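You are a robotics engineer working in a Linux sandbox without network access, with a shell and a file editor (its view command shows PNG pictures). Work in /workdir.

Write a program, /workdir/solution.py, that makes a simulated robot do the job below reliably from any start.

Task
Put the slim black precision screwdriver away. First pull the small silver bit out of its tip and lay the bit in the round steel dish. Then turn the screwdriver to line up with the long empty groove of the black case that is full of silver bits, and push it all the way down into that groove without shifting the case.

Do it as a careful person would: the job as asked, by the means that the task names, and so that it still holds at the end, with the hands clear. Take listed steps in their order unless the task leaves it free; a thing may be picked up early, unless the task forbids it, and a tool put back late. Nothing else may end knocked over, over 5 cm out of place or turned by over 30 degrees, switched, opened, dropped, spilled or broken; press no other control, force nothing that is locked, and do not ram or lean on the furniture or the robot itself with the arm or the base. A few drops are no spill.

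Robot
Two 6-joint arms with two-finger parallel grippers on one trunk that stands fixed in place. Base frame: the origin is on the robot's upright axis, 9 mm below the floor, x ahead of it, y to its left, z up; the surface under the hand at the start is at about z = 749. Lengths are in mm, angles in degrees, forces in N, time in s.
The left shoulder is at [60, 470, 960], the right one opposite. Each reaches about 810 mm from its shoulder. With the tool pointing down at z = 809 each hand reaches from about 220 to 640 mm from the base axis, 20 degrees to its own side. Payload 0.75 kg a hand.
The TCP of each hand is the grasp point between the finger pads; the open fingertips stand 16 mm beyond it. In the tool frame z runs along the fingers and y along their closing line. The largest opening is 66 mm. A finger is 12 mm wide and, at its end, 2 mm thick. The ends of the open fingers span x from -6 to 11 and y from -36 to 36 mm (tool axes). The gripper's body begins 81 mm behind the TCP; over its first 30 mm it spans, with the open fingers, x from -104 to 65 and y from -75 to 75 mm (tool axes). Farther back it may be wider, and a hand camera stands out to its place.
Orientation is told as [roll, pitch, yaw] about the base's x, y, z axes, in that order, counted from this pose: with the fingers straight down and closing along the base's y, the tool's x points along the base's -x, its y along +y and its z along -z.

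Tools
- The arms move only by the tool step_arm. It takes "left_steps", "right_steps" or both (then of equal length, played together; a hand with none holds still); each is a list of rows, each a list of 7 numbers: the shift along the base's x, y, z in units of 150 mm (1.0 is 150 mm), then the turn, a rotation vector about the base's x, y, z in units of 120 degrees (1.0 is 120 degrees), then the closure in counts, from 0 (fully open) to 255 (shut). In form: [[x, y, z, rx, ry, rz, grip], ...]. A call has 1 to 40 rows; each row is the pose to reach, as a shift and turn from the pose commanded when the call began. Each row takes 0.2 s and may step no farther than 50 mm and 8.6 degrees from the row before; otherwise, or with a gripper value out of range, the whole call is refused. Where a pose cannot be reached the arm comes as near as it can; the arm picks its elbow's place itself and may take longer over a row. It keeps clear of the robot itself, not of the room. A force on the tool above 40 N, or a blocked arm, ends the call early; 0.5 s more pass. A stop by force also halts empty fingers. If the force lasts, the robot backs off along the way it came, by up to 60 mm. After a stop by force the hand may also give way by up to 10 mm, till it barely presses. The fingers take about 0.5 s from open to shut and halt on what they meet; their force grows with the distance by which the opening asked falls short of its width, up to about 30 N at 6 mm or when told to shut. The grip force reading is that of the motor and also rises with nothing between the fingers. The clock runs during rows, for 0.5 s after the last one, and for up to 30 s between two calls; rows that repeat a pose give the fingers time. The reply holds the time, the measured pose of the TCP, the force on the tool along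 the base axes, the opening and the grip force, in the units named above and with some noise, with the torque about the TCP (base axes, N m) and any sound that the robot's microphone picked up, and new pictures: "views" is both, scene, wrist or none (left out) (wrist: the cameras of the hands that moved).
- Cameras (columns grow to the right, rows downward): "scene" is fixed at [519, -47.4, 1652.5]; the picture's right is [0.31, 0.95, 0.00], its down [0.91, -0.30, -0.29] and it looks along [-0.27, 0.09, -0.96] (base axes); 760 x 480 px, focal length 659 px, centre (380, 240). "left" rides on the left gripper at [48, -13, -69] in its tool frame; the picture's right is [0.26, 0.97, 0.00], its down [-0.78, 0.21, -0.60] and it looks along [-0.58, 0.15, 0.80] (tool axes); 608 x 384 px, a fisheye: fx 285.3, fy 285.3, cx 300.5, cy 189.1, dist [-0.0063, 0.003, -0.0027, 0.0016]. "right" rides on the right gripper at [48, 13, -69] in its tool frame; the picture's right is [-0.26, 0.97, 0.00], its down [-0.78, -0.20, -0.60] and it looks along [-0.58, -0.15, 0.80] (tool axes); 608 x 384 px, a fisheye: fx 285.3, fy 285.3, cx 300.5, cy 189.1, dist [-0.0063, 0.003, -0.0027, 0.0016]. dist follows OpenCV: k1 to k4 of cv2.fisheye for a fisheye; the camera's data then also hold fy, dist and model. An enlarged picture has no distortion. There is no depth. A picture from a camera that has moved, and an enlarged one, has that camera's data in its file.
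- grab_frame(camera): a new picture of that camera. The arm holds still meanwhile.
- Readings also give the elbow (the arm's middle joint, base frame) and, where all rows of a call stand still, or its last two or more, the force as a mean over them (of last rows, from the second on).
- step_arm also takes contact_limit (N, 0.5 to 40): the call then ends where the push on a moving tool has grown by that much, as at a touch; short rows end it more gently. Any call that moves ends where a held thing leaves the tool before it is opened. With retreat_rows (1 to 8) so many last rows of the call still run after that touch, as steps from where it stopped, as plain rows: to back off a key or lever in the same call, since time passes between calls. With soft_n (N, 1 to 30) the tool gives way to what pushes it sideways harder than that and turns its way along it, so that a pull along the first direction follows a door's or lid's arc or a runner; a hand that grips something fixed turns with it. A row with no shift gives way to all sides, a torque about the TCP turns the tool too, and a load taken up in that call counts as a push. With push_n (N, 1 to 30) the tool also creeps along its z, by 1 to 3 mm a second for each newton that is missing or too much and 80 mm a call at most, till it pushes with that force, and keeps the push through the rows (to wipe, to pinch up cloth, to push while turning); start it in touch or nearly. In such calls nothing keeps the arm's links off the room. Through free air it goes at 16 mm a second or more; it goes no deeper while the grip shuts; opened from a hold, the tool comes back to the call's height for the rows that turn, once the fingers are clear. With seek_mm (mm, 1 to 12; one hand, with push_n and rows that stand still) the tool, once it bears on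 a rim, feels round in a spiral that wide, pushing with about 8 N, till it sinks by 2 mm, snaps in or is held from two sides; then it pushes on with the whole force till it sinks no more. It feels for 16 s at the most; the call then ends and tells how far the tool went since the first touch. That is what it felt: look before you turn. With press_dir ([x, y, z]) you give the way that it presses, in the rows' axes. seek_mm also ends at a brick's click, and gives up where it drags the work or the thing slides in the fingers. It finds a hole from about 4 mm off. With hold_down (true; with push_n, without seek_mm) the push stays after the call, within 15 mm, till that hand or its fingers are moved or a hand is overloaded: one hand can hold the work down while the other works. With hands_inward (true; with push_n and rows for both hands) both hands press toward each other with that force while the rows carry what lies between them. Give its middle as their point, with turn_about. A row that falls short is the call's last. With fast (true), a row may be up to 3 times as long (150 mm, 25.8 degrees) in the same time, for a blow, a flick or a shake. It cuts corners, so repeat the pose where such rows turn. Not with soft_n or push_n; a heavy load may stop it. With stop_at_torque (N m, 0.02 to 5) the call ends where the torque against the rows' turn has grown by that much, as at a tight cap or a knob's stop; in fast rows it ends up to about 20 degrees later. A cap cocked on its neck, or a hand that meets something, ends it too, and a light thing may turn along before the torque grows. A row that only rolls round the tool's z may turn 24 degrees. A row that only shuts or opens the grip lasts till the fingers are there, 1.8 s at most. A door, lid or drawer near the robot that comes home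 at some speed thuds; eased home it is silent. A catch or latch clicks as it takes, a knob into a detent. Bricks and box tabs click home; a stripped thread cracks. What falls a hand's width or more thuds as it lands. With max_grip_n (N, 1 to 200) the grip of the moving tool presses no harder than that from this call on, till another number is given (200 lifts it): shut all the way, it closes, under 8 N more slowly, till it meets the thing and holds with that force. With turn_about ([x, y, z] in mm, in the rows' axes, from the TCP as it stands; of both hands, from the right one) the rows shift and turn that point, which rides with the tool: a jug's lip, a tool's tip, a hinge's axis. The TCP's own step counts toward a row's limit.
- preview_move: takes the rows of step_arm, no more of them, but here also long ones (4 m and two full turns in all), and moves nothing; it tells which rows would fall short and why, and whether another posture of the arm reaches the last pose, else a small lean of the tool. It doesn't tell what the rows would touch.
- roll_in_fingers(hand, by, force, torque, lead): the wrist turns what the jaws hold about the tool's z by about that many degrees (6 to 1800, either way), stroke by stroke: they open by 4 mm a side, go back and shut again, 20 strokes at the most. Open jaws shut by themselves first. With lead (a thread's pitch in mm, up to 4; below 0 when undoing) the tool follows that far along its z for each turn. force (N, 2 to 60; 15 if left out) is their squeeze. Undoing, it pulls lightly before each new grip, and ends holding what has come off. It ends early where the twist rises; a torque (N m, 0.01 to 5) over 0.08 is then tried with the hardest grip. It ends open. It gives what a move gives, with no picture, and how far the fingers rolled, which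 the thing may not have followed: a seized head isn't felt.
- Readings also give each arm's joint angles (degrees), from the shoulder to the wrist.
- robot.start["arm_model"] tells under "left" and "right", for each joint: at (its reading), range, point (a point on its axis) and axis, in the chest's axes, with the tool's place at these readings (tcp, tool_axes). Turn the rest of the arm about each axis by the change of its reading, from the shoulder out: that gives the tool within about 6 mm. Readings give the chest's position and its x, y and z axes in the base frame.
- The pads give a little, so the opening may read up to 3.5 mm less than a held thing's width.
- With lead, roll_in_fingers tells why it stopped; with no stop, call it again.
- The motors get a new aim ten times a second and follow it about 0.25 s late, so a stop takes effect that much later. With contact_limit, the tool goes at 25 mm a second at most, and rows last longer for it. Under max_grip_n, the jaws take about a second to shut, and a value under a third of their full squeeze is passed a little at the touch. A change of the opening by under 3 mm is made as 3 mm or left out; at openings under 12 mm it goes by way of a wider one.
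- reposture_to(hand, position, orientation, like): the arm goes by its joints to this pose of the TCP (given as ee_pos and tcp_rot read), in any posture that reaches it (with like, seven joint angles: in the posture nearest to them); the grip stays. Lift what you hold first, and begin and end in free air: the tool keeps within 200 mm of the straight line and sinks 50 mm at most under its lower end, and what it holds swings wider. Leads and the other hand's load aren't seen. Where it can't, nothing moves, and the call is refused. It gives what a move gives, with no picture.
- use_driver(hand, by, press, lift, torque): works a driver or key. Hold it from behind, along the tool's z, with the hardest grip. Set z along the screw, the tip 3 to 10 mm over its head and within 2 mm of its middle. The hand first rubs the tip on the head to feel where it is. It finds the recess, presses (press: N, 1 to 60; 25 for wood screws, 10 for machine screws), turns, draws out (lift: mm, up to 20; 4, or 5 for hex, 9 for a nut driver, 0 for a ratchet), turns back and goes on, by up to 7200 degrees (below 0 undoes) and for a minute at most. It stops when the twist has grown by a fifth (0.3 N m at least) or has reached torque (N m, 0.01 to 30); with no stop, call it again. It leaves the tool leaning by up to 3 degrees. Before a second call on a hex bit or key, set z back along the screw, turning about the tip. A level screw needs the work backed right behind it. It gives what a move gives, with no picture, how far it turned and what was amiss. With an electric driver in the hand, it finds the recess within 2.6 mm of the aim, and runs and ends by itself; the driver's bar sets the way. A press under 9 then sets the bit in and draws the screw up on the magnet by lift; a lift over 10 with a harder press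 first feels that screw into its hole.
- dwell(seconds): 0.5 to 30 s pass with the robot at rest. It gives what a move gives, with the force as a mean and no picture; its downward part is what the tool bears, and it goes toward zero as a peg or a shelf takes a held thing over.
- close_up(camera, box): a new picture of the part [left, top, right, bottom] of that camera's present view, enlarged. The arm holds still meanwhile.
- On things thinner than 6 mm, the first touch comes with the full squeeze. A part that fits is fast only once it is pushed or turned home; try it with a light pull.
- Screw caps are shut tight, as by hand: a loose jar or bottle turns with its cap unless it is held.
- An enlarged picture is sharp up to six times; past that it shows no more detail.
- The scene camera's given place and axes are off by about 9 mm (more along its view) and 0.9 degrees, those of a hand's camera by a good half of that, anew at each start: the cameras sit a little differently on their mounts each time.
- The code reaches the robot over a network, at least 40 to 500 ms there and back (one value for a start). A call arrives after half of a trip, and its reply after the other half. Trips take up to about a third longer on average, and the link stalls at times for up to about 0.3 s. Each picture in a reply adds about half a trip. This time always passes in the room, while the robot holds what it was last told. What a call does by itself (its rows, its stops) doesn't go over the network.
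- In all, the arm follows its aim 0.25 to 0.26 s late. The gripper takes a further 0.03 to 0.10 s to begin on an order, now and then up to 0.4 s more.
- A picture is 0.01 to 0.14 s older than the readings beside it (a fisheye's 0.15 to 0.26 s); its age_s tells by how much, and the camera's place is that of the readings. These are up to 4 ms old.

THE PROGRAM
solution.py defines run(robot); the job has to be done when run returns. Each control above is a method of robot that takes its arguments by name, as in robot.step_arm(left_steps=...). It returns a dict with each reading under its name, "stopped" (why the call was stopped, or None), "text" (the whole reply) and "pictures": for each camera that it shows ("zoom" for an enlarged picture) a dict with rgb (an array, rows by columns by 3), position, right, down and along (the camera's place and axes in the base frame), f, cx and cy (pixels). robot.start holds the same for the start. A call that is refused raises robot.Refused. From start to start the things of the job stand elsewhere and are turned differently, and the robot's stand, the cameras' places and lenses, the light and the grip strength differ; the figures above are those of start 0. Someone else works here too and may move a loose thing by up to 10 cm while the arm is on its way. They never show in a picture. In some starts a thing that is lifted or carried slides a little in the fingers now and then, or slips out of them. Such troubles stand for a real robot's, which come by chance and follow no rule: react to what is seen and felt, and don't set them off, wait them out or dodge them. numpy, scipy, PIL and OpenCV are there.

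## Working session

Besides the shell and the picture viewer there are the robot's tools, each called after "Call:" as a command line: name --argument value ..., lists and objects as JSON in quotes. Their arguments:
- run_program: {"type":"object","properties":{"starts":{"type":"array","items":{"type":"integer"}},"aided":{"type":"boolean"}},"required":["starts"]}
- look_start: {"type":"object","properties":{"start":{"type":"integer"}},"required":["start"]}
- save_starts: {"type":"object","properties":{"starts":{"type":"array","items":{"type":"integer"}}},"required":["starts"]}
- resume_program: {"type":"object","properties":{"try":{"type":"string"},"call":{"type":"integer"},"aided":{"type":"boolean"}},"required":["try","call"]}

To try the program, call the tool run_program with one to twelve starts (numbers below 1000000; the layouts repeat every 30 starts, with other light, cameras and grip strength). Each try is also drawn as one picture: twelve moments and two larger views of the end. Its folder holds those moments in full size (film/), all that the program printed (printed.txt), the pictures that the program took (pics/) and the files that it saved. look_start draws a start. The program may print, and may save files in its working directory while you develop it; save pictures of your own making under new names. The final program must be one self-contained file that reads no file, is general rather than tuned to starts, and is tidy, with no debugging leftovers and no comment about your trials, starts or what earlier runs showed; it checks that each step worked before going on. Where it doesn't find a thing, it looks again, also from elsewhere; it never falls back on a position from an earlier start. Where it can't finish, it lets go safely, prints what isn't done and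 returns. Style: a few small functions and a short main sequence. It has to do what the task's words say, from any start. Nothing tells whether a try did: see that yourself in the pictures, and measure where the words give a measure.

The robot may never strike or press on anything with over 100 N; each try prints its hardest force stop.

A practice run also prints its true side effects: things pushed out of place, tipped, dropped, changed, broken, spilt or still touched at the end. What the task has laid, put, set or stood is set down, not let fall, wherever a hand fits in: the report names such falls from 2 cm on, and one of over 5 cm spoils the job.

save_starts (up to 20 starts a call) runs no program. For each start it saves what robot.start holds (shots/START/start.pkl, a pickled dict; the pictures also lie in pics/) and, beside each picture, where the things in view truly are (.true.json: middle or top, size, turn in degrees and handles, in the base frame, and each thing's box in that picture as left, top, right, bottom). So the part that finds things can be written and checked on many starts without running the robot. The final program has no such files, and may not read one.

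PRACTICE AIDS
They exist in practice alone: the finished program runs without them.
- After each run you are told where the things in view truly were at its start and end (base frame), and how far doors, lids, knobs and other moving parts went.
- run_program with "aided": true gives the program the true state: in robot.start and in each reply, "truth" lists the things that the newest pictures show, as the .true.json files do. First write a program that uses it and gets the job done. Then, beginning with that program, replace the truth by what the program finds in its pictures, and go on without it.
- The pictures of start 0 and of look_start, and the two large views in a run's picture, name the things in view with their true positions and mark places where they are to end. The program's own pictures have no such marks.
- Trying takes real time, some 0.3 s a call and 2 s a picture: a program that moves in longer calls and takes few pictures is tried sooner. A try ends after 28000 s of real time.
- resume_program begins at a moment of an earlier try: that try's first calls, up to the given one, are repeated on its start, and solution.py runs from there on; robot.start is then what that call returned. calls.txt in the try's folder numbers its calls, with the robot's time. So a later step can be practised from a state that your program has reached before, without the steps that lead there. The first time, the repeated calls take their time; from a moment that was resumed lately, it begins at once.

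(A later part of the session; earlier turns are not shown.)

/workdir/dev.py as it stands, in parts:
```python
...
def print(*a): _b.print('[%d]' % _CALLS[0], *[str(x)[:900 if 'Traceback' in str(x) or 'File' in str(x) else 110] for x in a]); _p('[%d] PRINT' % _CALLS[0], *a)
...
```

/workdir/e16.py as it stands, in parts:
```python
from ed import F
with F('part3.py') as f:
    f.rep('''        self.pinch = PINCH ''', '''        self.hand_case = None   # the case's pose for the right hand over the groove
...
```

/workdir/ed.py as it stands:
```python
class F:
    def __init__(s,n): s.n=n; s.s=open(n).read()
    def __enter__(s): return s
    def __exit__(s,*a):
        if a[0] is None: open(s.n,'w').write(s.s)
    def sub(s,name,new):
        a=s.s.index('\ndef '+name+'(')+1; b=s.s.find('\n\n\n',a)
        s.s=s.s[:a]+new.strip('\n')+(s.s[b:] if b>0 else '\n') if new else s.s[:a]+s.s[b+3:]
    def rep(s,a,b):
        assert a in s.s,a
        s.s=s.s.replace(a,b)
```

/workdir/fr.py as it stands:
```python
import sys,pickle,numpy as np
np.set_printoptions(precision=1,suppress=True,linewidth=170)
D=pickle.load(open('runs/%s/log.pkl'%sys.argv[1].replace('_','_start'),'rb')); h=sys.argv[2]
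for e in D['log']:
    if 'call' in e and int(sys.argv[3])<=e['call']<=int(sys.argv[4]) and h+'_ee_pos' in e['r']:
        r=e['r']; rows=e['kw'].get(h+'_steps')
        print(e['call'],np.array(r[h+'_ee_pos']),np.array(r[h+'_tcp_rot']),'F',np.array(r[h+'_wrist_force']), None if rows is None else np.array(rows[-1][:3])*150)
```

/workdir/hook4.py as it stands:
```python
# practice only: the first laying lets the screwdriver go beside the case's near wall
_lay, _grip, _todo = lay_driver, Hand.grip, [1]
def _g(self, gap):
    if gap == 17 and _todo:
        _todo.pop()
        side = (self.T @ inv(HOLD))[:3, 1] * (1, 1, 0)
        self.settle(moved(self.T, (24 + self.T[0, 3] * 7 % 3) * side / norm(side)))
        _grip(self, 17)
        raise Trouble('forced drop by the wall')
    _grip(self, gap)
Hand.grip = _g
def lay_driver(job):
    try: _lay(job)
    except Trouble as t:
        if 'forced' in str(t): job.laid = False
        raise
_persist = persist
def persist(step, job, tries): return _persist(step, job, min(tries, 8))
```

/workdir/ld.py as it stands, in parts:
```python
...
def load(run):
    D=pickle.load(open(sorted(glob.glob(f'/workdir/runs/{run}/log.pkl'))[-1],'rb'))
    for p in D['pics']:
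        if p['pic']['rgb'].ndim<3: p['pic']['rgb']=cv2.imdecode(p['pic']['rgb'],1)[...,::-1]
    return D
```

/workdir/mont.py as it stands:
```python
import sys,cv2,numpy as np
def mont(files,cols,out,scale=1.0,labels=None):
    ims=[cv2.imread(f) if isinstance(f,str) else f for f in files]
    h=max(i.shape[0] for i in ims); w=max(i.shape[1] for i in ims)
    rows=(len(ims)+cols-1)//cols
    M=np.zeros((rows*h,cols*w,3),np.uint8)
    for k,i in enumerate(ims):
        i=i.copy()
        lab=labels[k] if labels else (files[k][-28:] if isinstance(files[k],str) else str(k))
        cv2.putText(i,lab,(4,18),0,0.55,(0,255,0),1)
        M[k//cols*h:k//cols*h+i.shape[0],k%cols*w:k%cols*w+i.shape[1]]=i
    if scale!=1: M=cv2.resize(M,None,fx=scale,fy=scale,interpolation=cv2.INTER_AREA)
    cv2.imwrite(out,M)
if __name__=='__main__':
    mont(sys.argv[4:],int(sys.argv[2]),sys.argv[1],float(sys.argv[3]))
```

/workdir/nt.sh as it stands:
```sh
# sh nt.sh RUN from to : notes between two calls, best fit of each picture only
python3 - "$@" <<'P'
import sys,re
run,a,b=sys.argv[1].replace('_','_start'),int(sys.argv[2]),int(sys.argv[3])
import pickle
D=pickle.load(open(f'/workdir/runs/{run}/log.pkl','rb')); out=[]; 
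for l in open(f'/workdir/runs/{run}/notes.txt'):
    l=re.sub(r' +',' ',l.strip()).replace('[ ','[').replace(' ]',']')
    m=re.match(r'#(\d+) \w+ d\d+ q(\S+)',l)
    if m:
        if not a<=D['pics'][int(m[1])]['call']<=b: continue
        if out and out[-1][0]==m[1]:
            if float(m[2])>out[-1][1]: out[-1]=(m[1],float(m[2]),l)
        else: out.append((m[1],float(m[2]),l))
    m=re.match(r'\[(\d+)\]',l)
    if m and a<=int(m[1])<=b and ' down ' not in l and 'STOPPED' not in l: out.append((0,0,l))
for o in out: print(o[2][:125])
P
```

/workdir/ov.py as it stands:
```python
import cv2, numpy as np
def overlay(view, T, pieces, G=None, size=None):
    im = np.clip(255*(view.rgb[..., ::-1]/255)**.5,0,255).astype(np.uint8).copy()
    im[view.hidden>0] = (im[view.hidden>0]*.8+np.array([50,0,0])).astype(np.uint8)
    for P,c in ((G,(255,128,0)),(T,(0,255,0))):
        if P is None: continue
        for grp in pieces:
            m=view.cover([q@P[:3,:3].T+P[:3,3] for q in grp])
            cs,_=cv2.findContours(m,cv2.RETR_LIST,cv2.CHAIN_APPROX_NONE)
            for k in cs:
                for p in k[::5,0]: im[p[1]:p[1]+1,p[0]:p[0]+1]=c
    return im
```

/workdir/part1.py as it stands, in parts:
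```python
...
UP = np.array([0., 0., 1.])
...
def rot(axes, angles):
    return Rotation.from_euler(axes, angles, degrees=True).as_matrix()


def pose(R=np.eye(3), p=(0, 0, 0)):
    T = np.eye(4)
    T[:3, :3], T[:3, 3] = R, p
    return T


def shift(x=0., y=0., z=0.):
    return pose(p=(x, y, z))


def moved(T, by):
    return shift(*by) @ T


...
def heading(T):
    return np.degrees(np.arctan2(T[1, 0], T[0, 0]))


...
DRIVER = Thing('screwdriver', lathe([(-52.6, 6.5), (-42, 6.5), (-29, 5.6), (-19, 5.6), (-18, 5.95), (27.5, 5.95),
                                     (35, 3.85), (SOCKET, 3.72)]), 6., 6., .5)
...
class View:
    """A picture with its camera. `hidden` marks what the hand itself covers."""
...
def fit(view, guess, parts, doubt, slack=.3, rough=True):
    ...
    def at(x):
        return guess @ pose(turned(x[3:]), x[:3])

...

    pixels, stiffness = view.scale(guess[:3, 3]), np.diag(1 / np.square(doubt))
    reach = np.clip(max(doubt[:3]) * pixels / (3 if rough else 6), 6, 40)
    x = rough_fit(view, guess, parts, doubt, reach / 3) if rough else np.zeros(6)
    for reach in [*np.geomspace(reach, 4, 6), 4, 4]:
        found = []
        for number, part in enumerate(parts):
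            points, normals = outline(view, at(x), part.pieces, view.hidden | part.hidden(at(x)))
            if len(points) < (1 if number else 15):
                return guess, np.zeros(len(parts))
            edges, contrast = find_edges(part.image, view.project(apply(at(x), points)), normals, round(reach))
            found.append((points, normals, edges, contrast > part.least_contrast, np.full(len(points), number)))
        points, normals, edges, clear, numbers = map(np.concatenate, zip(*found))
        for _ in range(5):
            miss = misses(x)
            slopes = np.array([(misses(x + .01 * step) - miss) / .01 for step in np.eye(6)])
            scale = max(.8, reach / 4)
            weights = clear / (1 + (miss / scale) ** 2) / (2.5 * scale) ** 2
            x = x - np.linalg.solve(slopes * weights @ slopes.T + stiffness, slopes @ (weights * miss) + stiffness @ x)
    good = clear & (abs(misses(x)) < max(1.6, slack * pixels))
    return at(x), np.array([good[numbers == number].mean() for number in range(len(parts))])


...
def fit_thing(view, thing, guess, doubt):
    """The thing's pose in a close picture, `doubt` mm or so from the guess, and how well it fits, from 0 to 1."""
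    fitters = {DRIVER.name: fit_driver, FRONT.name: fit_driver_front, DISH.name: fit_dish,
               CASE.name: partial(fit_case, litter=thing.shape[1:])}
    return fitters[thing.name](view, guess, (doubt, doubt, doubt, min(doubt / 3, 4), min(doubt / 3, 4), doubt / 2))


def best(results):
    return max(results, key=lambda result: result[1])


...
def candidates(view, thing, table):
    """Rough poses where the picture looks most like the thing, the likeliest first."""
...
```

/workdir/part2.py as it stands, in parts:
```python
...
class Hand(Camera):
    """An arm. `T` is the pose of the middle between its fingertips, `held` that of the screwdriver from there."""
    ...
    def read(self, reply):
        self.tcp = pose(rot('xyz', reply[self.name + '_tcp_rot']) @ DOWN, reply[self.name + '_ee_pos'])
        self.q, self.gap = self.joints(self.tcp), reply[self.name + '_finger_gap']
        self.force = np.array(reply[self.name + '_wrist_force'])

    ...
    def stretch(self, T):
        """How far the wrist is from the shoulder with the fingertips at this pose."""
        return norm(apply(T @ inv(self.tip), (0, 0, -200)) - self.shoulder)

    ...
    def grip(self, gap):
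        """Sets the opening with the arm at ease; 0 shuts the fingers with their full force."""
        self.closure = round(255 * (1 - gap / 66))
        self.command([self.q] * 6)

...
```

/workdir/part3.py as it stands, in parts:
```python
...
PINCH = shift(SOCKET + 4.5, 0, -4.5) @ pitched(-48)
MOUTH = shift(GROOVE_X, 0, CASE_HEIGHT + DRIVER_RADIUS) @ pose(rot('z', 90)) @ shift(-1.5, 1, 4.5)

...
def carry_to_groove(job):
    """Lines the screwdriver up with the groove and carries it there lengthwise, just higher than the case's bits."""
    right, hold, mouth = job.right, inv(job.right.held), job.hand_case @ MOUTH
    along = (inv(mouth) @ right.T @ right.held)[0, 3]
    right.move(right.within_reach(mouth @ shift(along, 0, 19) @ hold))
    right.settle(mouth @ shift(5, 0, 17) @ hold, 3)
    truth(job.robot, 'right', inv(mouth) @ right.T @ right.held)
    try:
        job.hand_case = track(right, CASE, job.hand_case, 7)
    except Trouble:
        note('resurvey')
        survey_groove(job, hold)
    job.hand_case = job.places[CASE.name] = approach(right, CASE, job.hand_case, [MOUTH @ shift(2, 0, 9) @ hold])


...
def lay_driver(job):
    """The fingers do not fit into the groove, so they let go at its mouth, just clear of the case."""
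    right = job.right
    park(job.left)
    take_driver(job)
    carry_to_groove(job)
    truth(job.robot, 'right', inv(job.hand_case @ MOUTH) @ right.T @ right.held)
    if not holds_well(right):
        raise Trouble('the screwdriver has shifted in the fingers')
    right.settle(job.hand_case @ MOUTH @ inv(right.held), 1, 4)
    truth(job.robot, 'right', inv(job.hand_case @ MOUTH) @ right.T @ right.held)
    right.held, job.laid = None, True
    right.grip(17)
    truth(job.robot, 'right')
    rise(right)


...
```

View /workdir/v/b.png

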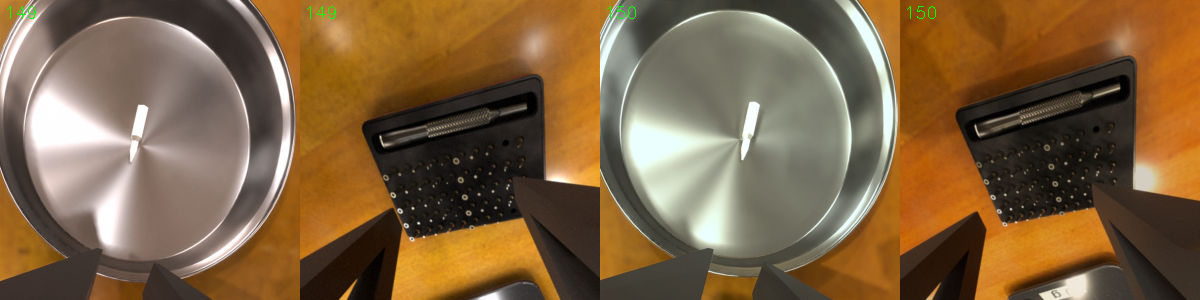

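Call:
run_program --starts '[144,148]'

```text
start 144: the program ran to its end; ended at 237 s after 175 calls; force stops 0; side effects: none; picture: runs/057_start144/film.png
truly, at the start (base frame, mm): precision screwdriver middle [442.0, 73.0, 750.0], turned 6.0 degrees; steel parts dish middle [296.0, 285.0, 759.0], turned 133.0 degrees; bit case groove top [349.0, -74.0, 751.0], turned 166.0 degrees; bit case middle [384.0, -83.0, 754.0], turned 166.0 degrees; kitchen scale tare button middle [549.0, -206.0, 763.0], slid to -0.0 (shut 0.0, open 2.0); kitchen scale middle [635.0, -150.0, 753.0], turned -89.0 degrees; spare chassis middle [582.0, 39.0, 753.0], turned 1.0 degrees; checker test button middle [578.0, 184.0, 772.0], slid to -0.0 (shut 0.0, open 2.0)
truly, at the end (base frame, mm): precision screwdriver middle [350.0, -75.0, 757.0], turned 75.0 degrees; steel parts dish middle [296.0, 285.0, 759.0], turned 133.0 degrees; bit case groove top [349.0, -73.0, 751.0], turned 165.0 degrees; cross-head bit middle [297.0, 283.0, 760.0], turned 173.0 degrees; motor driver board middle [540.0, 434.0, 750.0], turned 1.0 degrees; brass tip cleaner middle [522.0, 694.0, 756.0], turned 1.0 degrees; solder reel middle [552.0, 630.0, 756.0], turned 21.0 degrees; soldering iron stand middle [584.0, 524.0, 768.0], turned 1.0 degrees; pliers middle [616.0, -518.0, 752.0], turned 101.0 degrees; soldering iron middle [616.0, 524.0, 779.0], turned 4.0 degrees; nut socket bit middle [357.0, -129.0, 765.0], turned 166.0 degrees; nut socket bit middle [371.0, -132.0, 765.0], turned 166.0 degrees; nut socket bit middle [385.0, -136.0, 765.0], turned 166.0 degrees; solder wick spool middle [592.0, 691.0, 748.0], turned 51.0 degrees; nut socket bit middle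 [399.0, -140.0, 765.0], turned 166.0 degrees; nut socket bit middle [413.0, -143.0, 765.0], turned 166.0 degrees
truly, parts that move: kitchen scale tare button slides from 0 (shut) to 2 (open) mm: -0 at the start, -0 to -0 on the way, -0 at the end; checker test button slides from 0 (shut) to 2 (open) mm: -0 at the start, -0 to -0 on the way, -0 at the end; charger start button slides from 0 (shut) to 2 (open) mm: -0 at the start, -0 to -0 on the way, -0 at the end; dial turns from 0 (shut) to 355 (open) degrees: 0 at the start, 0 to 0 on the way, 0 at the end

start 148: the program ran to its end; ended at 289 s after 186 calls; force stops 0; side effects: none; picture: runs/057_start148/film.png
truly, at the start (base frame, mm): precision screwdriver middle [526.0, 90.0, 740.0], turned 6.0 degrees; steel parts dish middle [382.0, 365.0, 748.0], turned -175.0 degrees; bit case groove top [436.0, -58.0, 741.0], turned 166.0 degrees; nut socket bit middle [443.0, -113.0, 755.0], turned 166.0 degrees; nut socket bit middle [457.0, -117.0, 755.0], turned 166.0 degrees; nut socket bit middle [472.0, -120.0, 755.0], turned 166.0 degrees; nut socket bit middle [486.0, -124.0, 755.0], turned 166.0 degrees; nut socket bit middle [457.0, -60.0, 755.0], turned 166.0 degrees; nut socket bit middle [471.0, -64.0, 755.0], turned 166.0 degrees; bit case middle [470.0, -67.0, 743.0], turned 166.0 degrees; kitchen scale tare button middle [637.0, -188.0, 753.0], slid to -0.0 (shut 0.0, open 2.0); kitchen scale middle [722.0, -132.0, 743.0], turned -89.0 degrees; spare chassis middle [667.0, 57.0, 742.0], turned 1.0 degrees; checker test button middle [661.0, 202.0, 761.0], slid to -0.0 (shut 0.0, open 2.0)
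truly, at the end (base frame, mm): precision screwdriver middle [434.0, -58.0, 747.0], turned 166.0 degrees; steel parts dish middle [382.0, 365.0, 748.0], turned -175.0 degrees; bit case groove top [436.0, -58.0, 741.0], turned 166.0 degrees; cross-head bit middle [381.0, 360.0, 749.0], turned -170.0 degrees; motor driver board middle [621.0, 451.0, 739.0], turned 1.0 degrees
truly, parts that move: kitchen scale tare button slides from 0 (shut) to 2 (open) mm: -0 at the start, -0 to -0 on the way, -0 at the end; checker test button slides from 0 (shut) to 2 (open) mm: -0 at the start, -0 to -0 on the way, -0 at the end; charger start button slides from 0 (shut) to 2 (open) mm: -0 at the start, -0 to -0 on the way, -0 at the end
```

```bash
cd /workdir && ls runs/056_start148; cat > solution.py <<'P'
def run(robot):
    r = robot.start
    print(r['right_ee_pos'], r['right_tcp_rot'], r['right_wrist_force'], r['right_finger_gap'])
P
python3 fr.py 057_148 right 172 186; sh nt.sh 057_148 150 190; ls runs/056_start144/pics | grep png | tr '\n' ' ' | sed 's/.png//g'
```

```text
calls.txt
film
film.png
pics
printed.txt
solution.py
172 [439.5 -63.1 791.1] [ -2.1  -0.6 -11.1] F [15.6 17.5 -6.1] [-0.4 -0.7 17.6]
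173 [441.  -61.3 791.1] [ -1.6  -0.9 -11.1] F [ -9.4 -10.8   2.3] [ -0.1  -0.1 -19. ]
175 [445.1 -57.8 783.6] [ -2.1  -0.7 -11.1] F [-21.  -21.6   2.6] [ 4.9  2.2 -6.9]
176 [444.2 -58.3 781.1] [ -1.9  -0.6 -10.5] F [21.3 24.5 -5.5] [ 1.2  2.  16.7]
177 [443.4 -59.6 779.2] [ -1.8  -0.6 -10.5] F [21.9 24.6 -6. ] [-0.5 -1.4 -3. ]
178 [441.7 -61.7 773.1] [ -1.8  -0.6 -10.5] F [15.9 16.8 -2.6] [ -4.6  -2.8 -14.8]
179 [440.8 -61.8 771. ] [ -1.7  -0.5 -10.5] F [ 8.1 10.   2.1] [ -2.4  -2.9 -13. ]
180 [439.9 -63.2 769. ] [ -2.   -0.4 -10.5] F [ 8.6 10.1 -2.3] [1.  0.5 7.2]
181 [439.6 -63.6 768.6] [ -1.8  -0.6 -10.4] F [18.  19.3  1.5] [-1.7 -0.7 -3.9]
182 [439.6 -63.7 768.9] [ -1.3  -0.9 -10.6] F [16.8 16.7 10.8] [ -3.8  -4.2 -14.4]
183 [438.9 -63.9 769.3] [ -0.1  -1.6 -10.3] F [16.1 18.1  8.4] [-0.5 -0.6  4.1]
184 [440.1 -62.7 773.8] [ -0.8  -1.2 -10.2] F [-16.9 -19.3   2. ] [ 5.9  6.7 10.3]
185 [441.9 -60.3 841.3] [ -0.6  -1.4 -10. ] F [-3.9 -4.9 -7.8] [ 3.8  3.9 91.8]
186 [ 252.9 -511.   967.6] [ 1.7 -1.2  0.1] F [11.7 -1.9  2.2] [-196.2 -457.    95.7]
[150] held q 0.91 0.58 11.5 [-7.4 0.2 -6.2] [-8.4 -0.3 -5.] [0.9 0.4 0.9]
#48 case d12 q0.92 [475.8 -68.1 734.2] [9. 0.6 -23.6] [-1.8 -0.3 -1.1]
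[164] lean [0. 0. 0.] 559.43
#49 case d9 q0.85 [475.3 -65.8 735.] [-0.5 2.4 0.8] [-0.3 -0. 0.1]
#50 case d5 q0.84 [475.3 -65.1 735.1] [-0. 0.7 0.1] [0.1 0.1 0.1]
[182] felt [-36.8 -1.4 19.6] [16.8 16.7 10.8]
[183] pushed [-37.3 -1.4 20.1] [16.1 18.1 8.4]
[184] == done stow_driver
000_left 000_right 000_scene 005_zoom 009_zoom 011_scene 012_zoom 016_right 017_zoom 020_right 021_zoom 024_zoom 035_zoom 039_scene 040_zoom 041_scene 042_zoom 043_scene 044_zoom 045_zoom 046_scene 051_left 052_zoom 057_zoom 066_zoom 099_right 100_zoom 105_zoom 108_zoom 109_scene 110_zoom 115_right 116_zoom 119_zoom 123_zoom 124_scene 125_zoom 130_right 131_zoom 135_zoom 139_zoom 140_scene 141_zoom 145_right 146_zoom 151_zoom 155_zoom 156_scene 157_zoom 161_right 162_zoom 167_zoom 170_zoom 171_scene 172_zoom 176_right 177_zoom 181_zoom 188_zoom 199_zoom 205_zoom 210_zoom 212_zoom 216_zoom 219_zoom 222_left 223_zoom 227_zoom 239_zoom 240_zoom 246_zoom 251_zoom 255_zoom 256_zoom 264_right 265_zoom 268_zoom 272_zoom 
```

Call:
resume_program --try "056_start148" --call 176

```text
start 148: the program ran to its end; ended at 273 s after 0 calls; force stops 0; side effects: none; picture: runs/058_start148/film.png
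truly, at the start (base frame, mm): precision screwdriver middle [526.0, 90.0, 740.0], turned 6.0 degrees; steel parts dish middle [382.0, 365.0, 748.0], turned -175.0 degrees; bit case groove top [436.0, -58.0, 741.0], turned 166.0 degrees; nut socket bit middle [443.0, -113.0, 755.0], turned 166.0 degrees; nut socket bit middle [457.0, -117.0, 755.0], turned 166.0 degrees; nut socket bit middle [472.0, -120.0, 755.0], turned 166.0 degrees; nut socket bit middle [486.0, -124.0, 755.0], turned 166.0 degrees; nut socket bit middle [457.0, -60.0, 755.0], turned 166.0 degrees; nut socket bit middle [471.0, -64.0, 755.0], turned 166.0 degrees; bit case middle [470.0, -67.0, 743.0], turned 166.0 degrees; kitchen scale tare button middle [637.0, -188.0, 753.0], slid to -0.0 (shut 0.0, open 2.0); kitchen scale middle [722.0, -132.0, 743.0], turned -89.0 degrees; spare chassis middle [667.0, 57.0, 742.0], turned 1.0 degrees; checker test button middle [661.0, 202.0, 761.0], slid to -0.0 (shut 0.0, open 2.0)
truly, at the end (base frame, mm): precision screwdriver middle [439.0, -59.0, 747.0], turned -12.0 degrees; steel parts dish middle [380.0, 365.0, 748.0], turned -175.0 degrees; bit case groove top [440.0, -58.0, 741.0], turned 167.0 degrees; nut socket bit middle [461.0, -61.0, 755.0], turned 167.0 degrees; pointed bit middle [459.0, -71.0, 755.0], turned 167.0 degrees; nut socket bit middle [475.0, -64.0, 755.0], turned 167.0 degrees; flat-tip bit middle [456.0, -82.0, 755.0], turned 167.0 degrees; thick hex bit middle [464.0, -50.0, 755.0], turned 167.0 degrees; pointed bit middle [473.0, -75.0, 755.0], turned 167.0 degrees; thin hex bit middle [454.0, -92.0, 755.0], turned 167.0 degrees; thin hex bit middle [466.0, -39.0, 755.0], turned 167.0 degrees; flat-tip bit middle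 [470.0, -85.0, 755.0], turned 167.0 degrees; thick hex bit middle [478.0, -53.0, 755.0], turned 167.0 degrees; nut socket bit middle [490.0, -67.0, 755.0], turned 167.0 degrees; thick hex bit middle [451.0, -103.0, 755.0], turned 167.0 degrees; thin hex bit middle [468.0, -96.0, 755.0], turned 167.0 degrees
truly, parts that move: kitchen scale tare button slides from 0 (shut) to 2 (open) mm: -0 at the start, -0 to -0 on the way, -0 at the end; checker test button slides from 0 (shut) to 2 (open) mm: -0 at the start, -0 to -0 on the way, -0 at the end; charger start button slides from 0 (shut) to 2 (open) mm: -0 at the start, -0 to -0 on the way, -0 at the end
[446.1, -66.3, 866.3] [-2.6, -0.5, -9.6] [-15.5, -15.3, -2.1] 50.4
```

Call:
resume_program --try "056_start148" --call 171

```text
start 148: the program ran to its end; ended at 262 s after 0 calls; force stops 0; side effects: driver is still touched; picture: runs/059_start148/film.png
truly, at the start (base frame, mm): precision screwdriver middle [526.0, 90.0, 740.0], turned 6.0 degrees; steel parts dish middle [382.0, 365.0, 748.0], turned -175.0 degrees; bit case groove top [436.0, -58.0, 741.0], turned 166.0 degrees; nut socket bit middle [443.0, -113.0, 755.0], turned 166.0 degrees; nut socket bit middle [457.0, -117.0, 755.0], turned 166.0 degrees; nut socket bit middle [472.0, -120.0, 755.0], turned 166.0 degrees; nut socket bit middle [486.0, -124.0, 755.0], turned 166.0 degrees; nut socket bit middle [457.0, -60.0, 755.0], turned 166.0 degrees; nut socket bit middle [471.0, -64.0, 755.0], turned 166.0 degrees; bit case middle [470.0, -67.0, 743.0], turned 166.0 degrees; kitchen scale tare button middle [637.0, -188.0, 753.0], slid to -0.0 (shut 0.0, open 2.0); kitchen scale middle [722.0, -132.0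, 743.0], turned -89.0 degrees; spare chassis middle [667.0, 57.0, 742.0], turned 1.0 degrees; checker test button middle [661.0, 202.0, 761.0], slid to -0.0 (shut 0.0, open 2.0)
truly, at the end (base frame, mm): precision screwdriver middle [435.0, -59.0, 760.0], turned -27.0 degrees; steel parts dish middle [380.0, 365.0, 748.0], turned -175.0 degrees; bit case groove top [436.0, -58.0, 741.0], turned 166.0 degrees; flat-tip bit middle [451.0, -81.0, 755.0], turned 166.0 degrees; pointed bit middle [454.0, -71.0, 755.0], turned 166.0 degrees; nut socket bit middle [457.0, -60.0, 755.0], turned 166.0 degrees; thin hex bit middle [449.0, -92.0, 755.0], turned 166.0 degrees; thick hex bit middle [446.0, -103.0, 755.0], turned 166.0 degrees; flat-tip bit middle [465.0, -85.0, 755.0], turned 166.0 degrees; pointed bit middle [468.0, -74.0, 755.0], turned 166.0 degrees; nut socket bit middle [471.0, -64.0, 755.0], turned 166.0 degrees; thin hex bit middle [463.0, -95.0, 755.0], turned 166.0 degrees; nut socket bit middle [443.0, -113.0, 755.0], turned 166.0 degrees; thick hex bit middle [460.0, -106.0, 755.0], turned 166.0 degrees; bit case middle [470.0, -67.0, 743.0], turned 166.0 degrees; flat-tip bit middle [479.0, -88.0, 755.0], turned 166.0 degrees
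truly, parts that move: kitchen scale tare button slides from 0 (shut) to 2 (open) mm: -0 at the start, -0 to -0 on the way, -0 at the end; checker test button slides from 0 (shut) to 2 (open) mm: -0 at the start, -0 to -0 on the way, -0 at the end; charger start button slides from 0 (shut) to 2 (open) mm: -0 at the start, -0 to -0 on the way, -0 at the end
[431.4, -71.1, 771.0] [0.8, -23.7, 79.4] [0.3, 0.1, 4.1] 11.5
```

```bash
cd /workdir && python3 fr.py 057_148 right 136 162; python3 - <<'P'
import pickle,numpy as np
exec(open('part1.py').read()); exec(open('part2.py').read())
np.set_printoptions(precision=2,suppress=True)
D=pickle.load(open('runs/057_start148/log.pkl','rb'))
h=Hand.__new__(Hand); h.sign=1; h.shoulder=np.array([60.,-470,960]); h.name='right'; h.tip=shift(z=16)
for e in D['log']:
    if 'call' in e and 148<=e['call']<=162 and 'right_ee_pos' in e['r']:
        h.read(e['r']); print(e['call'], round(h.stretch(h.T)), h.q, h.gap)
P
```

```text
137 [349.1   5.6 823. ] [  2.6 -24.7  74.1] F [-10.6 -14.7   2.4] None
138 [349.1   5.6 823. ] [  2.6 -24.7  74.1] F [-10.4 -13.4   2.5] None
139 [350.4   5.8 819.2] [  2.4 -25.1  74.4] F [1.7 3.2 5.3] [-1.4 -3.1 -8.7]
141 [439.9 -11.3 784.4] [  1.6 -24.3  79.2] F [-16.7 -15.6   3.8] [ 93.4 -14.2 -27.2]
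142 [431.9 -64.5 789.4] [  1.6 -24.1  79.4] F [15.7 15.2 -7.1] [ -6.6 -52.9  20. ]
144 [431.8 -69.5 782.2] [  1.1 -24.   79.4] F [3.6 4.7 5.3] [ -4.8  -9.  -29.9]
145 [431.9 -69.5 779.4] [  1.1 -23.8  79.5] F [-16.1 -11.5   4.4] [3.8 3.8 2.8]
146 [432.9 -68.5 780.8] [  1.  -24.2  79.3] F [ 6.3  4.9 -6.9] [ 3.9  4.1 21.5]
147 [432.8 -68.  781.1] [  1.1 -24.3  79.4] F [ 6.3  7.2 -1.8] [ -3.3  -2.9 -11.6]
148 [432.5 -68.2 780.9] [  1.1 -24.3  79.6] F [10.9  9.2 -1.7] [-2.5 -1.4 -2.6]
151 [429.6 -72.8 769.6] [  1.1 -23.7  79.2] F [-5.  -3.3  4.5] [ -3.3  -5.6 -20.4]
152 [432.4 -70.3 772.1] [  0.7 -24.   79.5] F [-16.  -11.7   3.2] [5.7 5.3 5.9]
153 [432.3 -71.  771.9] [  0.9 -23.9  79.5] F [-3.5 -2.2 -1.7] [ 0.2 -1.   7.7]
154 [432.2 -71.  771.9] [  0.9 -23.9  79.5] F [ 8.3  6.7 -2.5] [-2.1  0.9 -0.9]
155 [431.7 -70.2 772.1] [  1.  -23.8  79. ] F [ 9.9  7.  -2.3] [-0.5  0.1 -0.3]
156 [431.6 -69.9 772.1] [  1.4 -24.3  78.5] F [10.2  9.1 -2. ] [ 1.  -1.2 -0.2]
157 [432.5 -70.6 771.6] [  0.6 -24.2  79.8] F [ 2.2  1.8 -2.4] [1.9 0.9 1.8]
158 [432.1 -70.7 771.5] [  1.2 -24.1  78.6] F [ 0.5 -0.1 -2.9] [-1.9  0.7 -0.4]
159 [431.3 -70.7 771.5] [  1.4 -24.1  78.6] F [ 0.4  1.4 -1.2] [ 1.8 -0.4  0.2]
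160 [434.1 -68.8 841. ] [  1.1 -24.1  79. ] F [-2.1 -2.1 -8.6] [ 2.4  2.6 82. ]
161 [434.5 -68.4 841.8] [  1.  -24.3  78.8] F [8.8 7.2 0. ] [ -3.1  -2.6 -13.9]
162 [446.9 -66.8 866.9] [ -2.7  -0.4 -10.2] F [ -9.2 -10.1  -0.1] [12.3  1.6 19.5]
148 483 [ 41.54  41.57  85.65  26.6   36.89 -57.51] 11.5
151 479 [ 41.55  42.2   86.91  26.76  35.39 -57.75] 11.5
152 481 [ 41.57  42.31  86.17  26.53  35.55 -57.66] 11.5
153 481 [ 41.47  42.34  86.12  26.59  35.82 -57.79] 11.5
154 481 [ 41.48  42.33  86.15  26.59  35.8  -57.79] 11.5
155 481 [ 41.65  42.31  86.09  26.27  35.77 -56.9 ] 11.5
156 481 [ 41.5   42.29  86.33  27.36  35.53 -57.53] 11.5
157 481 [ 41.48  42.32  86.34  26.98  35.33 -58.43] 11.5
158 481 [ 41.49  42.33  86.32  26.95  35.48 -57.3 ] 11.5
159 481 [ 41.49  42.3   86.37  27.15  35.62 -57.48] 17.4
160 488 [ 41.48  35.22  84.11  22.32  44.02 -51.64] 17.4
161 487 [ 41.5   35.11  84.19  22.37  43.76 -51.48] 50.4
162 576 [46.83 50.07 47.56 -1.81 84.42 57.25] 50.4
```

```bash
cd /workdir && python3 - <<'P'
import json,glob
for f in sorted(glob.glob('shots/*/pics/*scene.true.json')+glob.glob('shots/*/*scene.true.json'))[:6]:
    ts=json.load(open(f)); ts=ts if isinstance(ts,list) else ts.get('things',ts)
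    print(f,[(t['name'][-9:],t.get('centre',t.get('top'))[2],t.get('size')) for t in ts if 'case' in t['name'] or 'precision' in t['name']])
P
for d in runs/05[3-5]_*; do grep -E 'TRUE.*seen' $d/notes.txt | tail -1 | sed 's/  */ /g;s/groove \[[^]]*\]//' | tr '\n' ' '; grep 'held q' $d/notes.txt | tail -1 | sed 's/  */ /g' | cut -c1-50;  done | grep TRUE
```

```text
shots/0/pics/000_scene.true.json [('rewdriver', 755.0, [13.0, 13.0, 108.0]), ('se groove', 756.0, [16.0, 120.0])]
shots/1/pics/000_scene.true.json [('rewdriver', 744.0, [13.0, 13.0, 108.0]), ('se groove', 744.0, [16.0, 120.0])]
shots/10/pics/000_scene.true.json [('rewdriver', 746.0, [13.0, 13.0, 108.0]), ('se groove', 747.0, [16.0, 120.0])]
shots/11/pics/000_scene.true.json [('rewdriver', 751.0, [13.0, 13.0, 108.0]), ('se groove', 752.0, [16.0, 120.0])]
shots/12/pics/000_scene.true.json [('rewdriver', 754.0, [13.0, 13.0, 108.0]), ('se groove', 755.0, [16.0, 120.0])]
shots/13/pics/000_scene.true.json [('rewdriver', 755.0, [13.0, 13.0, 108.0]), ('se groove', 756.0, [16.0, 120.0])]
[316] TRUE [ 0.1 -1. 30. ] 90  seen-true [ 0.4 0.4 -1.9] [312] held q 1.0 0.31 11.2 [-6. -0.2 -4.8] [-5. 0.
[189] TRUE [ 1.5 -1.7 29. ] 90  seen-true [-1.1 1.4 -0.4] [185] held q 1.0 0.4 11.5 [-8.6 -0.3 -6.2] [-13. -
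[159] TRUE [-0. 0. 28.] 90  seen-true [-0.5 0.3 0.7] [156] held q 0.95 0.66 11.4 [-8.6 -0. -6.4] [-11.2
[177] TRUE [-1. -0.2 27. ] 91  seen-true [1. 0.8 1.7] [174] held q 1.0 0.43 11.4 [-6.9 -0.5 -6. ] [-6.6 
[181] TRUE [-1.6 -1.6 27. ] 90  seen-true [0.1 0.3 0.1] [172] held q 1.0 0.46 11.3 [-5.9 0.9 -6.3] [-5.4 0
[154] TRUE [ 1. 0.2 26. ] 92  seen-true [-0.9 0.7 2.1] [151] held q 1.0 0.28 11.4 [-6.9 -0.6 -5.9] [-5. -
[142] TRUE [ 0.3 -1. 29. ] 91  seen-true [ 0.5 0.7 -0.4] [140] held q 0.65 0.51 11.6 [-7.1 -0.1 -5.6] [-2.8
[154] TRUE [ 0.2 -1. 28. ] 91  seen-true [0.4 0.3 0.7] [151] held q 1.0 0.53 11.5 [-8.4 -0.2 -6.7] [-3.3 
[168] TRUE [ 2.2 -0.6 29. ] 91  seen-true [-1.5 0. -0.1] [163] held q 0.8 0.37 11.4 [-13.8 -0.5 -6. ] [-9.1
```

Call:
resume_program --try "056_start148" --call 172

```text
start 148: the program ran to its end; ended at 264 s after 0 calls; force stops 0; side effects: none; picture: runs/060_start148/film.png
truly, at the start (base frame, mm): precision screwdriver middle [526.0, 90.0, 740.0], turned 6.0 degrees; steel parts dish middle [382.0, 365.0, 748.0], turned -175.0 degrees; bit case groove top [436.0, -58.0, 741.0], turned 166.0 degrees; nut socket bit middle [443.0, -113.0, 755.0], turned 166.0 degrees; nut socket bit middle [457.0, -117.0, 755.0], turned 166.0 degrees; nut socket bit middle [472.0, -120.0, 755.0], turned 166.0 degrees; nut socket bit middle [486.0, -124.0, 755.0], turned 166.0 degrees; nut socket bit middle [457.0, -60.0, 755.0], turned 166.0 degrees; nut socket bit middle [471.0, -64.0, 755.0], turned 166.0 degrees; bit case middle [470.0, -67.0, 743.0], turned 166.0 degrees; kitchen scale tare button middle [637.0, -188.0, 753.0], slid to -0.0 (shut 0.0, open 2.0); kitchen scale middle [722.0, -132.0, 743.0], turned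 -89.0 degrees; spare chassis middle [667.0, 57.0, 742.0], turned 1.0 degrees; checker test button middle [661.0, 202.0, 761.0], slid to -0.0 (shut 0.0, open 2.0)
truly, at the end (base frame, mm): precision screwdriver middle [439.0, -59.0, 747.0], turned -12.0 degrees; steel parts dish middle [380.0, 365.0, 748.0], turned -175.0 degrees; bit case groove top [440.0, -58.0, 741.0], turned 167.0 degrees; pointed bit middle [459.0, -71.0, 755.0], turned 167.0 degrees; flat-tip bit middle [456.0, -82.0, 755.0], turned 167.0 degrees; thin hex bit middle [454.0, -92.0, 755.0], turned 167.0 degrees; thick hex bit middle [451.0, -103.0, 755.0], turned 167.0 degrees; pointed bit middle [473.0, -75.0, 755.0], turned 167.0 degrees; flat-tip bit middle [470.0, -85.0, 755.0], turned 167.0 degrees; thin hex bit middle [468.0, -96.0, 755.0], turned 167.0 degrees; nut socket bit middle [449.0, -114.0, 755.0], turned 167.0 degrees; thick hex bit middle [465.0, -106.0, 755.0], turned 167.0 degrees; bit case middle [475.0, -67.0, 743.0], turned 167.0 degrees; nut socket bit middle [463.0, -117.0, 755.0], turned 167.0 degrees; pointed bit middle [487.0, -78.0, 755.0], turned 167.0 degrees; flat-tip bit middle [485.0, -89.0, 755.0], turned 167.0 degrees
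truly, parts that move: kitchen scale tare button slides from 0 (shut) to 2 (open) mm: -0 at the start, -0 to -0 on the way, -0 at the end; checker test button slides from 0 (shut) to 2 (open) mm: -0 at the start, -0 to -0 on the way, -0 at the end
[430.9, -71.3, 769.6] [1.1, -23.5, 79.3] [4.1, 2.5, -3.0] 17.4
```

```bash
cd /workdir && python3 - <<'P'
from ed import F
with F('part3.py') as f:
    f.rep("shift(-1.5, 1, 4.5)","shift(-1.5, 1, 6)")
    f.rep("right.grip(17)","right.grip(15)")
    f.rep("shift(along, 0, 19)","shift(along, 0, 18)")
    f.rep("shift(5, 0, 17)","shift(5, 0, 16)")
    f.rep("shift(2, 0, 9)","shift(2, 0, 8)")
import cv2
from mont import mont
ims=[];lab=[]
for n in (100,105,108,123,139,155,170,188):
    im=cv2.imread(f'runs/056_start144/pics/{n:03d}_zoom.png'); k=400/max(im.shape[:2]); ims.append(cv2.resize(im,None,fx=k,fy=k,interpolation=cv2.INTER_AREA)); lab.append(str(n))
mont(ims,4,'v/a.png',1,lab)
P
cat runs/056_start144/pics/108_zoom.json | tr -d ' \n'; sed -i 's/gap == 17/gap == 15/' hook4.py
```

```text
{"position":[498.3,122.2,2002.9],"right":[-0.064,0.998,0.0],"down":[0.9778,0.0627,-0.2001],"along":[-0.1997,-0.0128,-0.9798],"f":1683.6,"cx":650.6,"cy":63.8,"age_s":0.084}
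```

View /workdir/v/a.png

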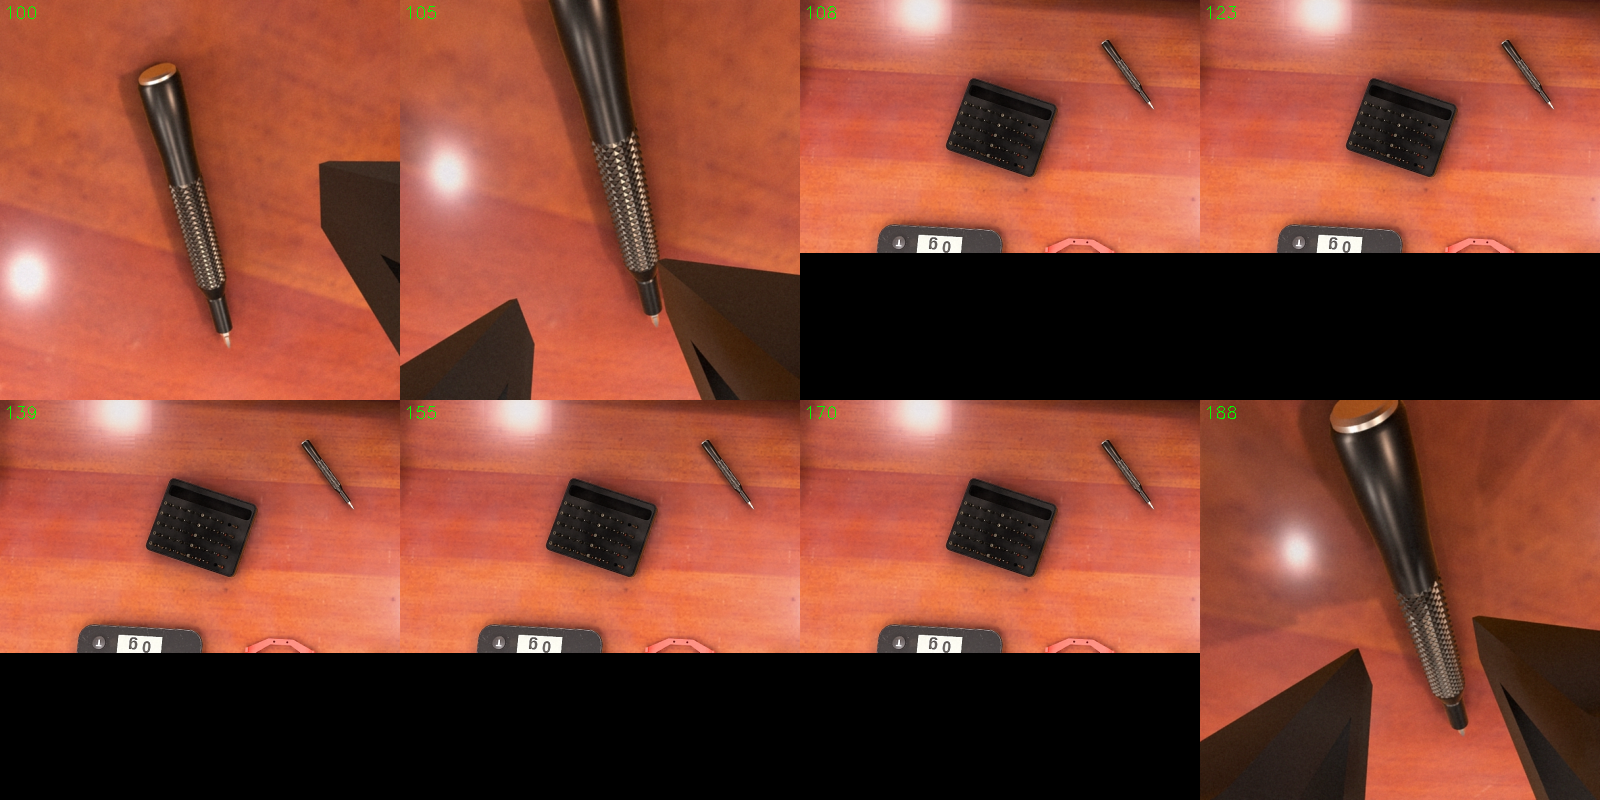

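```bash
cd /workdir && sh nt.sh 057_144 80 112 | head -20; grep -E '#2[5-9] screw' runs/057_start144/notes.txt | sed 's/  */ /g' | head -20; cat > t41.py <<'P'
import json
exec(open('part1.py').read())
from ov import overlay
from mont import mont
np.set_printoptions(precision=1,suppress=True)
def V(f):
    d=json.load(open(f'runs/056_start144/pics/{f}.json')); d['rgb']=cv2.imread(f'runs/056_start144/pics/{f}.png')[...,::-1]; return View(d)
ims=[];lab=[]
for w,a,b in (('099_right',100,105),('115_right',116,119),('176_right',177,181)):
    g=candidates(V(w),DRIVER,740)[0]; v=V(f'{a}_zoom'); ray=g[:3,3]-v.pose[:3,3]
    R=[fit_thing(v,DRIVER,moved(g@pose(rot('z',turn)),ray*rise/ray[2]),12) for turn in (0,180) for rise in (0,-22,22)]
    print(a,'guess',g[:3,3],heading(g))
    for T,q in R: print('   ',round(q,2),T[:3,3],round(heading(T)),T[2,0].round(2))
    T,q=best(R); ims.append(overlay(v,T,[DRIVER.shape])); lab.append(str(a))
    v=V(f'{b}_zoom'); R=[fit_thing(v,DRIVER,moved(T,r*12*UP),12) for r in (0,.6,-.6)]
    for T2,q in R: print('  >',round(q,2),T2[:3,3],round(heading(T2)),T2[2,0].round(2))
    ims.append(overlay(v,T,[DRIVER.shape])); lab.append(str(b))
mont([cv2.resize(i,None,fx=280/max(i.shape[:2]),fy=280/max(i.shape[:2]),interpolation=cv2.INTER_AREA) if 0 else cv2.resize(i,None,fx=520/max(i.shape[:2]),fy=520/max(i.shape[:2]),interpolation=cv2.INTER_AREA) for i in ims[:2]+ims[4:5]],3,'v/a.png',1,lab[:2]+lab[4:5])
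P
python3 t41.py
```

```text
#27 screw d12 q0.98 [288.2 81.2 753.1] [-0.8 -4.3 7.1] [-0.9 0.1 -1.5]
#28 screw d10 q0.98 [284.8 80.4 751.5] [-3.4 -0.8 -1.6] [0.2 -0. 0.]
#29 screw d7 q0.91 [282.5 79.8 751.6] [-2.3 -0.6 0.1] [0.3 -0. 0.1]
[90] at grasp [-7.7 -0.4 -4.5] want [-8. 0. -3.9] [3.8 4.6 12.7]
[94] held q 0.86 0.96 11.6 [-9.7 0.3 -3.9] [-7.6 -0. -5.4] [-0.3 -0.6 -0.3]
[109] at pinch [58.6 -0.1 -5.9] want [58.5 0. -4.5]
[110] pinched 3.1
[111] SOUND heard: pop
[112] pulled 3.2 [86.1 -2.7 -6.1]
[112] == done pull_bit
 #25 screw d7 q0.86 [450.9 67.8 744.2] [-0. -1.4 -1.5] [ 0. -0.3 0. ]
 #25 screw d7 q0.85 [450.9 67.8 744.2] [-0. -1.4 -5.6] [ 0. -0.3 0. ]
 #25 screw d7 q0.85 [450.9 67.8 744.1] [-0. -1.4 2.5] [ 0. -0.4 0. ]
 #27 screw d12 q0.98 [288.2 81.2 753.1] [-0.8 -4.3 7.1] [-0.9 0.1 -1.5]
 #27 screw d12 q0.98 [288.3 81.5 752.6] [ -2.9 -18. 28.6] [-0.7 0.1 -1.5]
 #27 screw d12 q0.98 [288.2 81.2 753.2] [ 1.4 9.6 -14.8] [-1. 0.1 -1.5]
 #28 screw d10 q0.98 [284.8 80.4 751.5] [-3.4 -0.8 -1.6] [ 0.2 -0. 0. ]
 #28 screw d10 q0.98 [284.8 80.4 751.5] [-3.4 -0.9 -7.6] [ 0.2 -0. 0. ]
 #28 screw d10 q0.98 [284.8 80.4 751.5] [-3.4 -0.8 4.4] [ 0.2 -0. 0. ]
 #29 screw d7 q0.91 [282.5 79.8 751.6] [-2.3 -0.6 0.1] [ 0.3 -0. 0.1]
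 #29 screw d7 q0.91 [282.5 79.7 751.6] [-2.3 -0.6 -4.2] [ 0.3 -0. 0.1]
 #29 screw d7 q0.91 [282.5 79.8 751.6] [-2.3 -0.6 4.4] [ 0.3 -0. 0.1]
100 guess [296.5 106.5 746. ] 45.00000000000001
    0.89 [286.3  97.2 755.7] 44 0.02
    0.9 [286.4  97.3 755.4] 44 0.02
    0.93 [286.2  97.1 755.9] 44 0.02
    0.37 [291.5 102.7 747.2] -139 -0.02
    0.4 [311.1 123.  718.3] -139 -0.02
    0.37 [290.3 101.4 750.4] -139 0.02
  > 0.0 [286.2  97.1 755.9] 44 0.02
  > 0.0 [286.2  97.1 763.1] 44 0.02
  > 0.0 [286.2  97.1 748.7] 44 0.02
116 guess [298.  106.5 746. ] 45.00000000000001
    0.92 [287.3  97.3 756.3] 44 0.02
    0.9 [287.5  97.5 755.8] 44 0.02
    0.95 [287.3  97.3 756.3] 44 0.02
    0.36 [293.  102.7 746.6] -139 -0.04
    0.4 [313.5 121.5 718.4] -139 -0.01
    0.34 [290.9 101.  752.1] -139 0.02
  > 0.0 [287.3  97.3 756.3] 44 0.02
  > 0.0 [287.3  97.3 763.5] 44 0.02
  > 0.0 [287.3  97.3 749.1] 44 0.02
177 guess [299.5 106.5 746. ] 45.00000000000001
    0.93 [288.1  97.6 756.6] 44 0.02
    0.57 [295.4 104.2 747.9] 44 -0.02
    0.96 [288.   97.5 756.6] 44 0.02
    0.36 [293.8 102.8 746.3] -140 -0.04
    0.39 [312.4 118.8 722.2] -140 0.01
    0.34 [291.6 101.1 752.3] -139 0.02
  > 0.68 [282.4  98.9 753.5] 45 0.0
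  > 0.68 [282.5  99.  753.5] 45 0.0
  > 0.68 [282.4  98.9 753.6] 45 0.01
```

View /workdir/v/a.png

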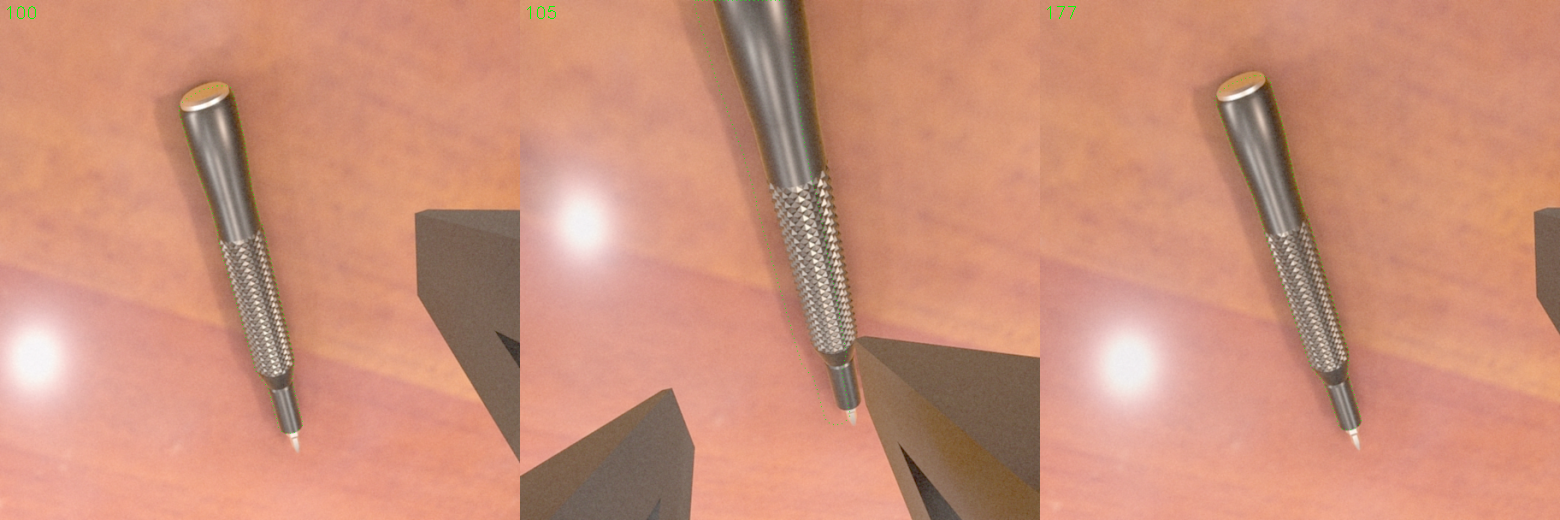

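```bash
cd /workdir && python3 - <<'P'
from ed import F
with F('part1.py') as f:
    f.rep("""            if len(points) < (1 if number else 15):
""","""            if number == 0 and len(points) < 15:
""")
    f.rep("""    return at(x), np.array([good[numbers == number].mean() for number in range(len(parts))])""",
          """    return at(x), np.bincount(numbers, good, len(parts)) / np.bincount(numbers, None, len(parts)).clip(1)""")
P
python3 t41.py | grep '>'; python3 -c "
import numpy,scipy,cv2; print(numpy.__version__, scipy.__version__, cv2.__version__)"
```

```text
  > 0.65 [282.3  98.  753.8] 44 0.01
  > 0.65 [282.2  98.  753.8] 44 0.01
  > 0.68 [281.4  97.2 754.4] 44 0.01
  > 0.67 [282.1  98.  753.7] 45 0.0
  > 0.67 [282.1  98.  753.7] 45 0.0
  > 0.65 [282.   97.9 753.8] 45 0.0
  > 0.68 [282.4  98.9 753.5] 45 0.0
  > 0.68 [282.5  99.  753.5] 45 0.0
  > 0.68 [282.4  98.9 753.6] 45 0.01
2.3.5 1.16.1 4.12.0
```

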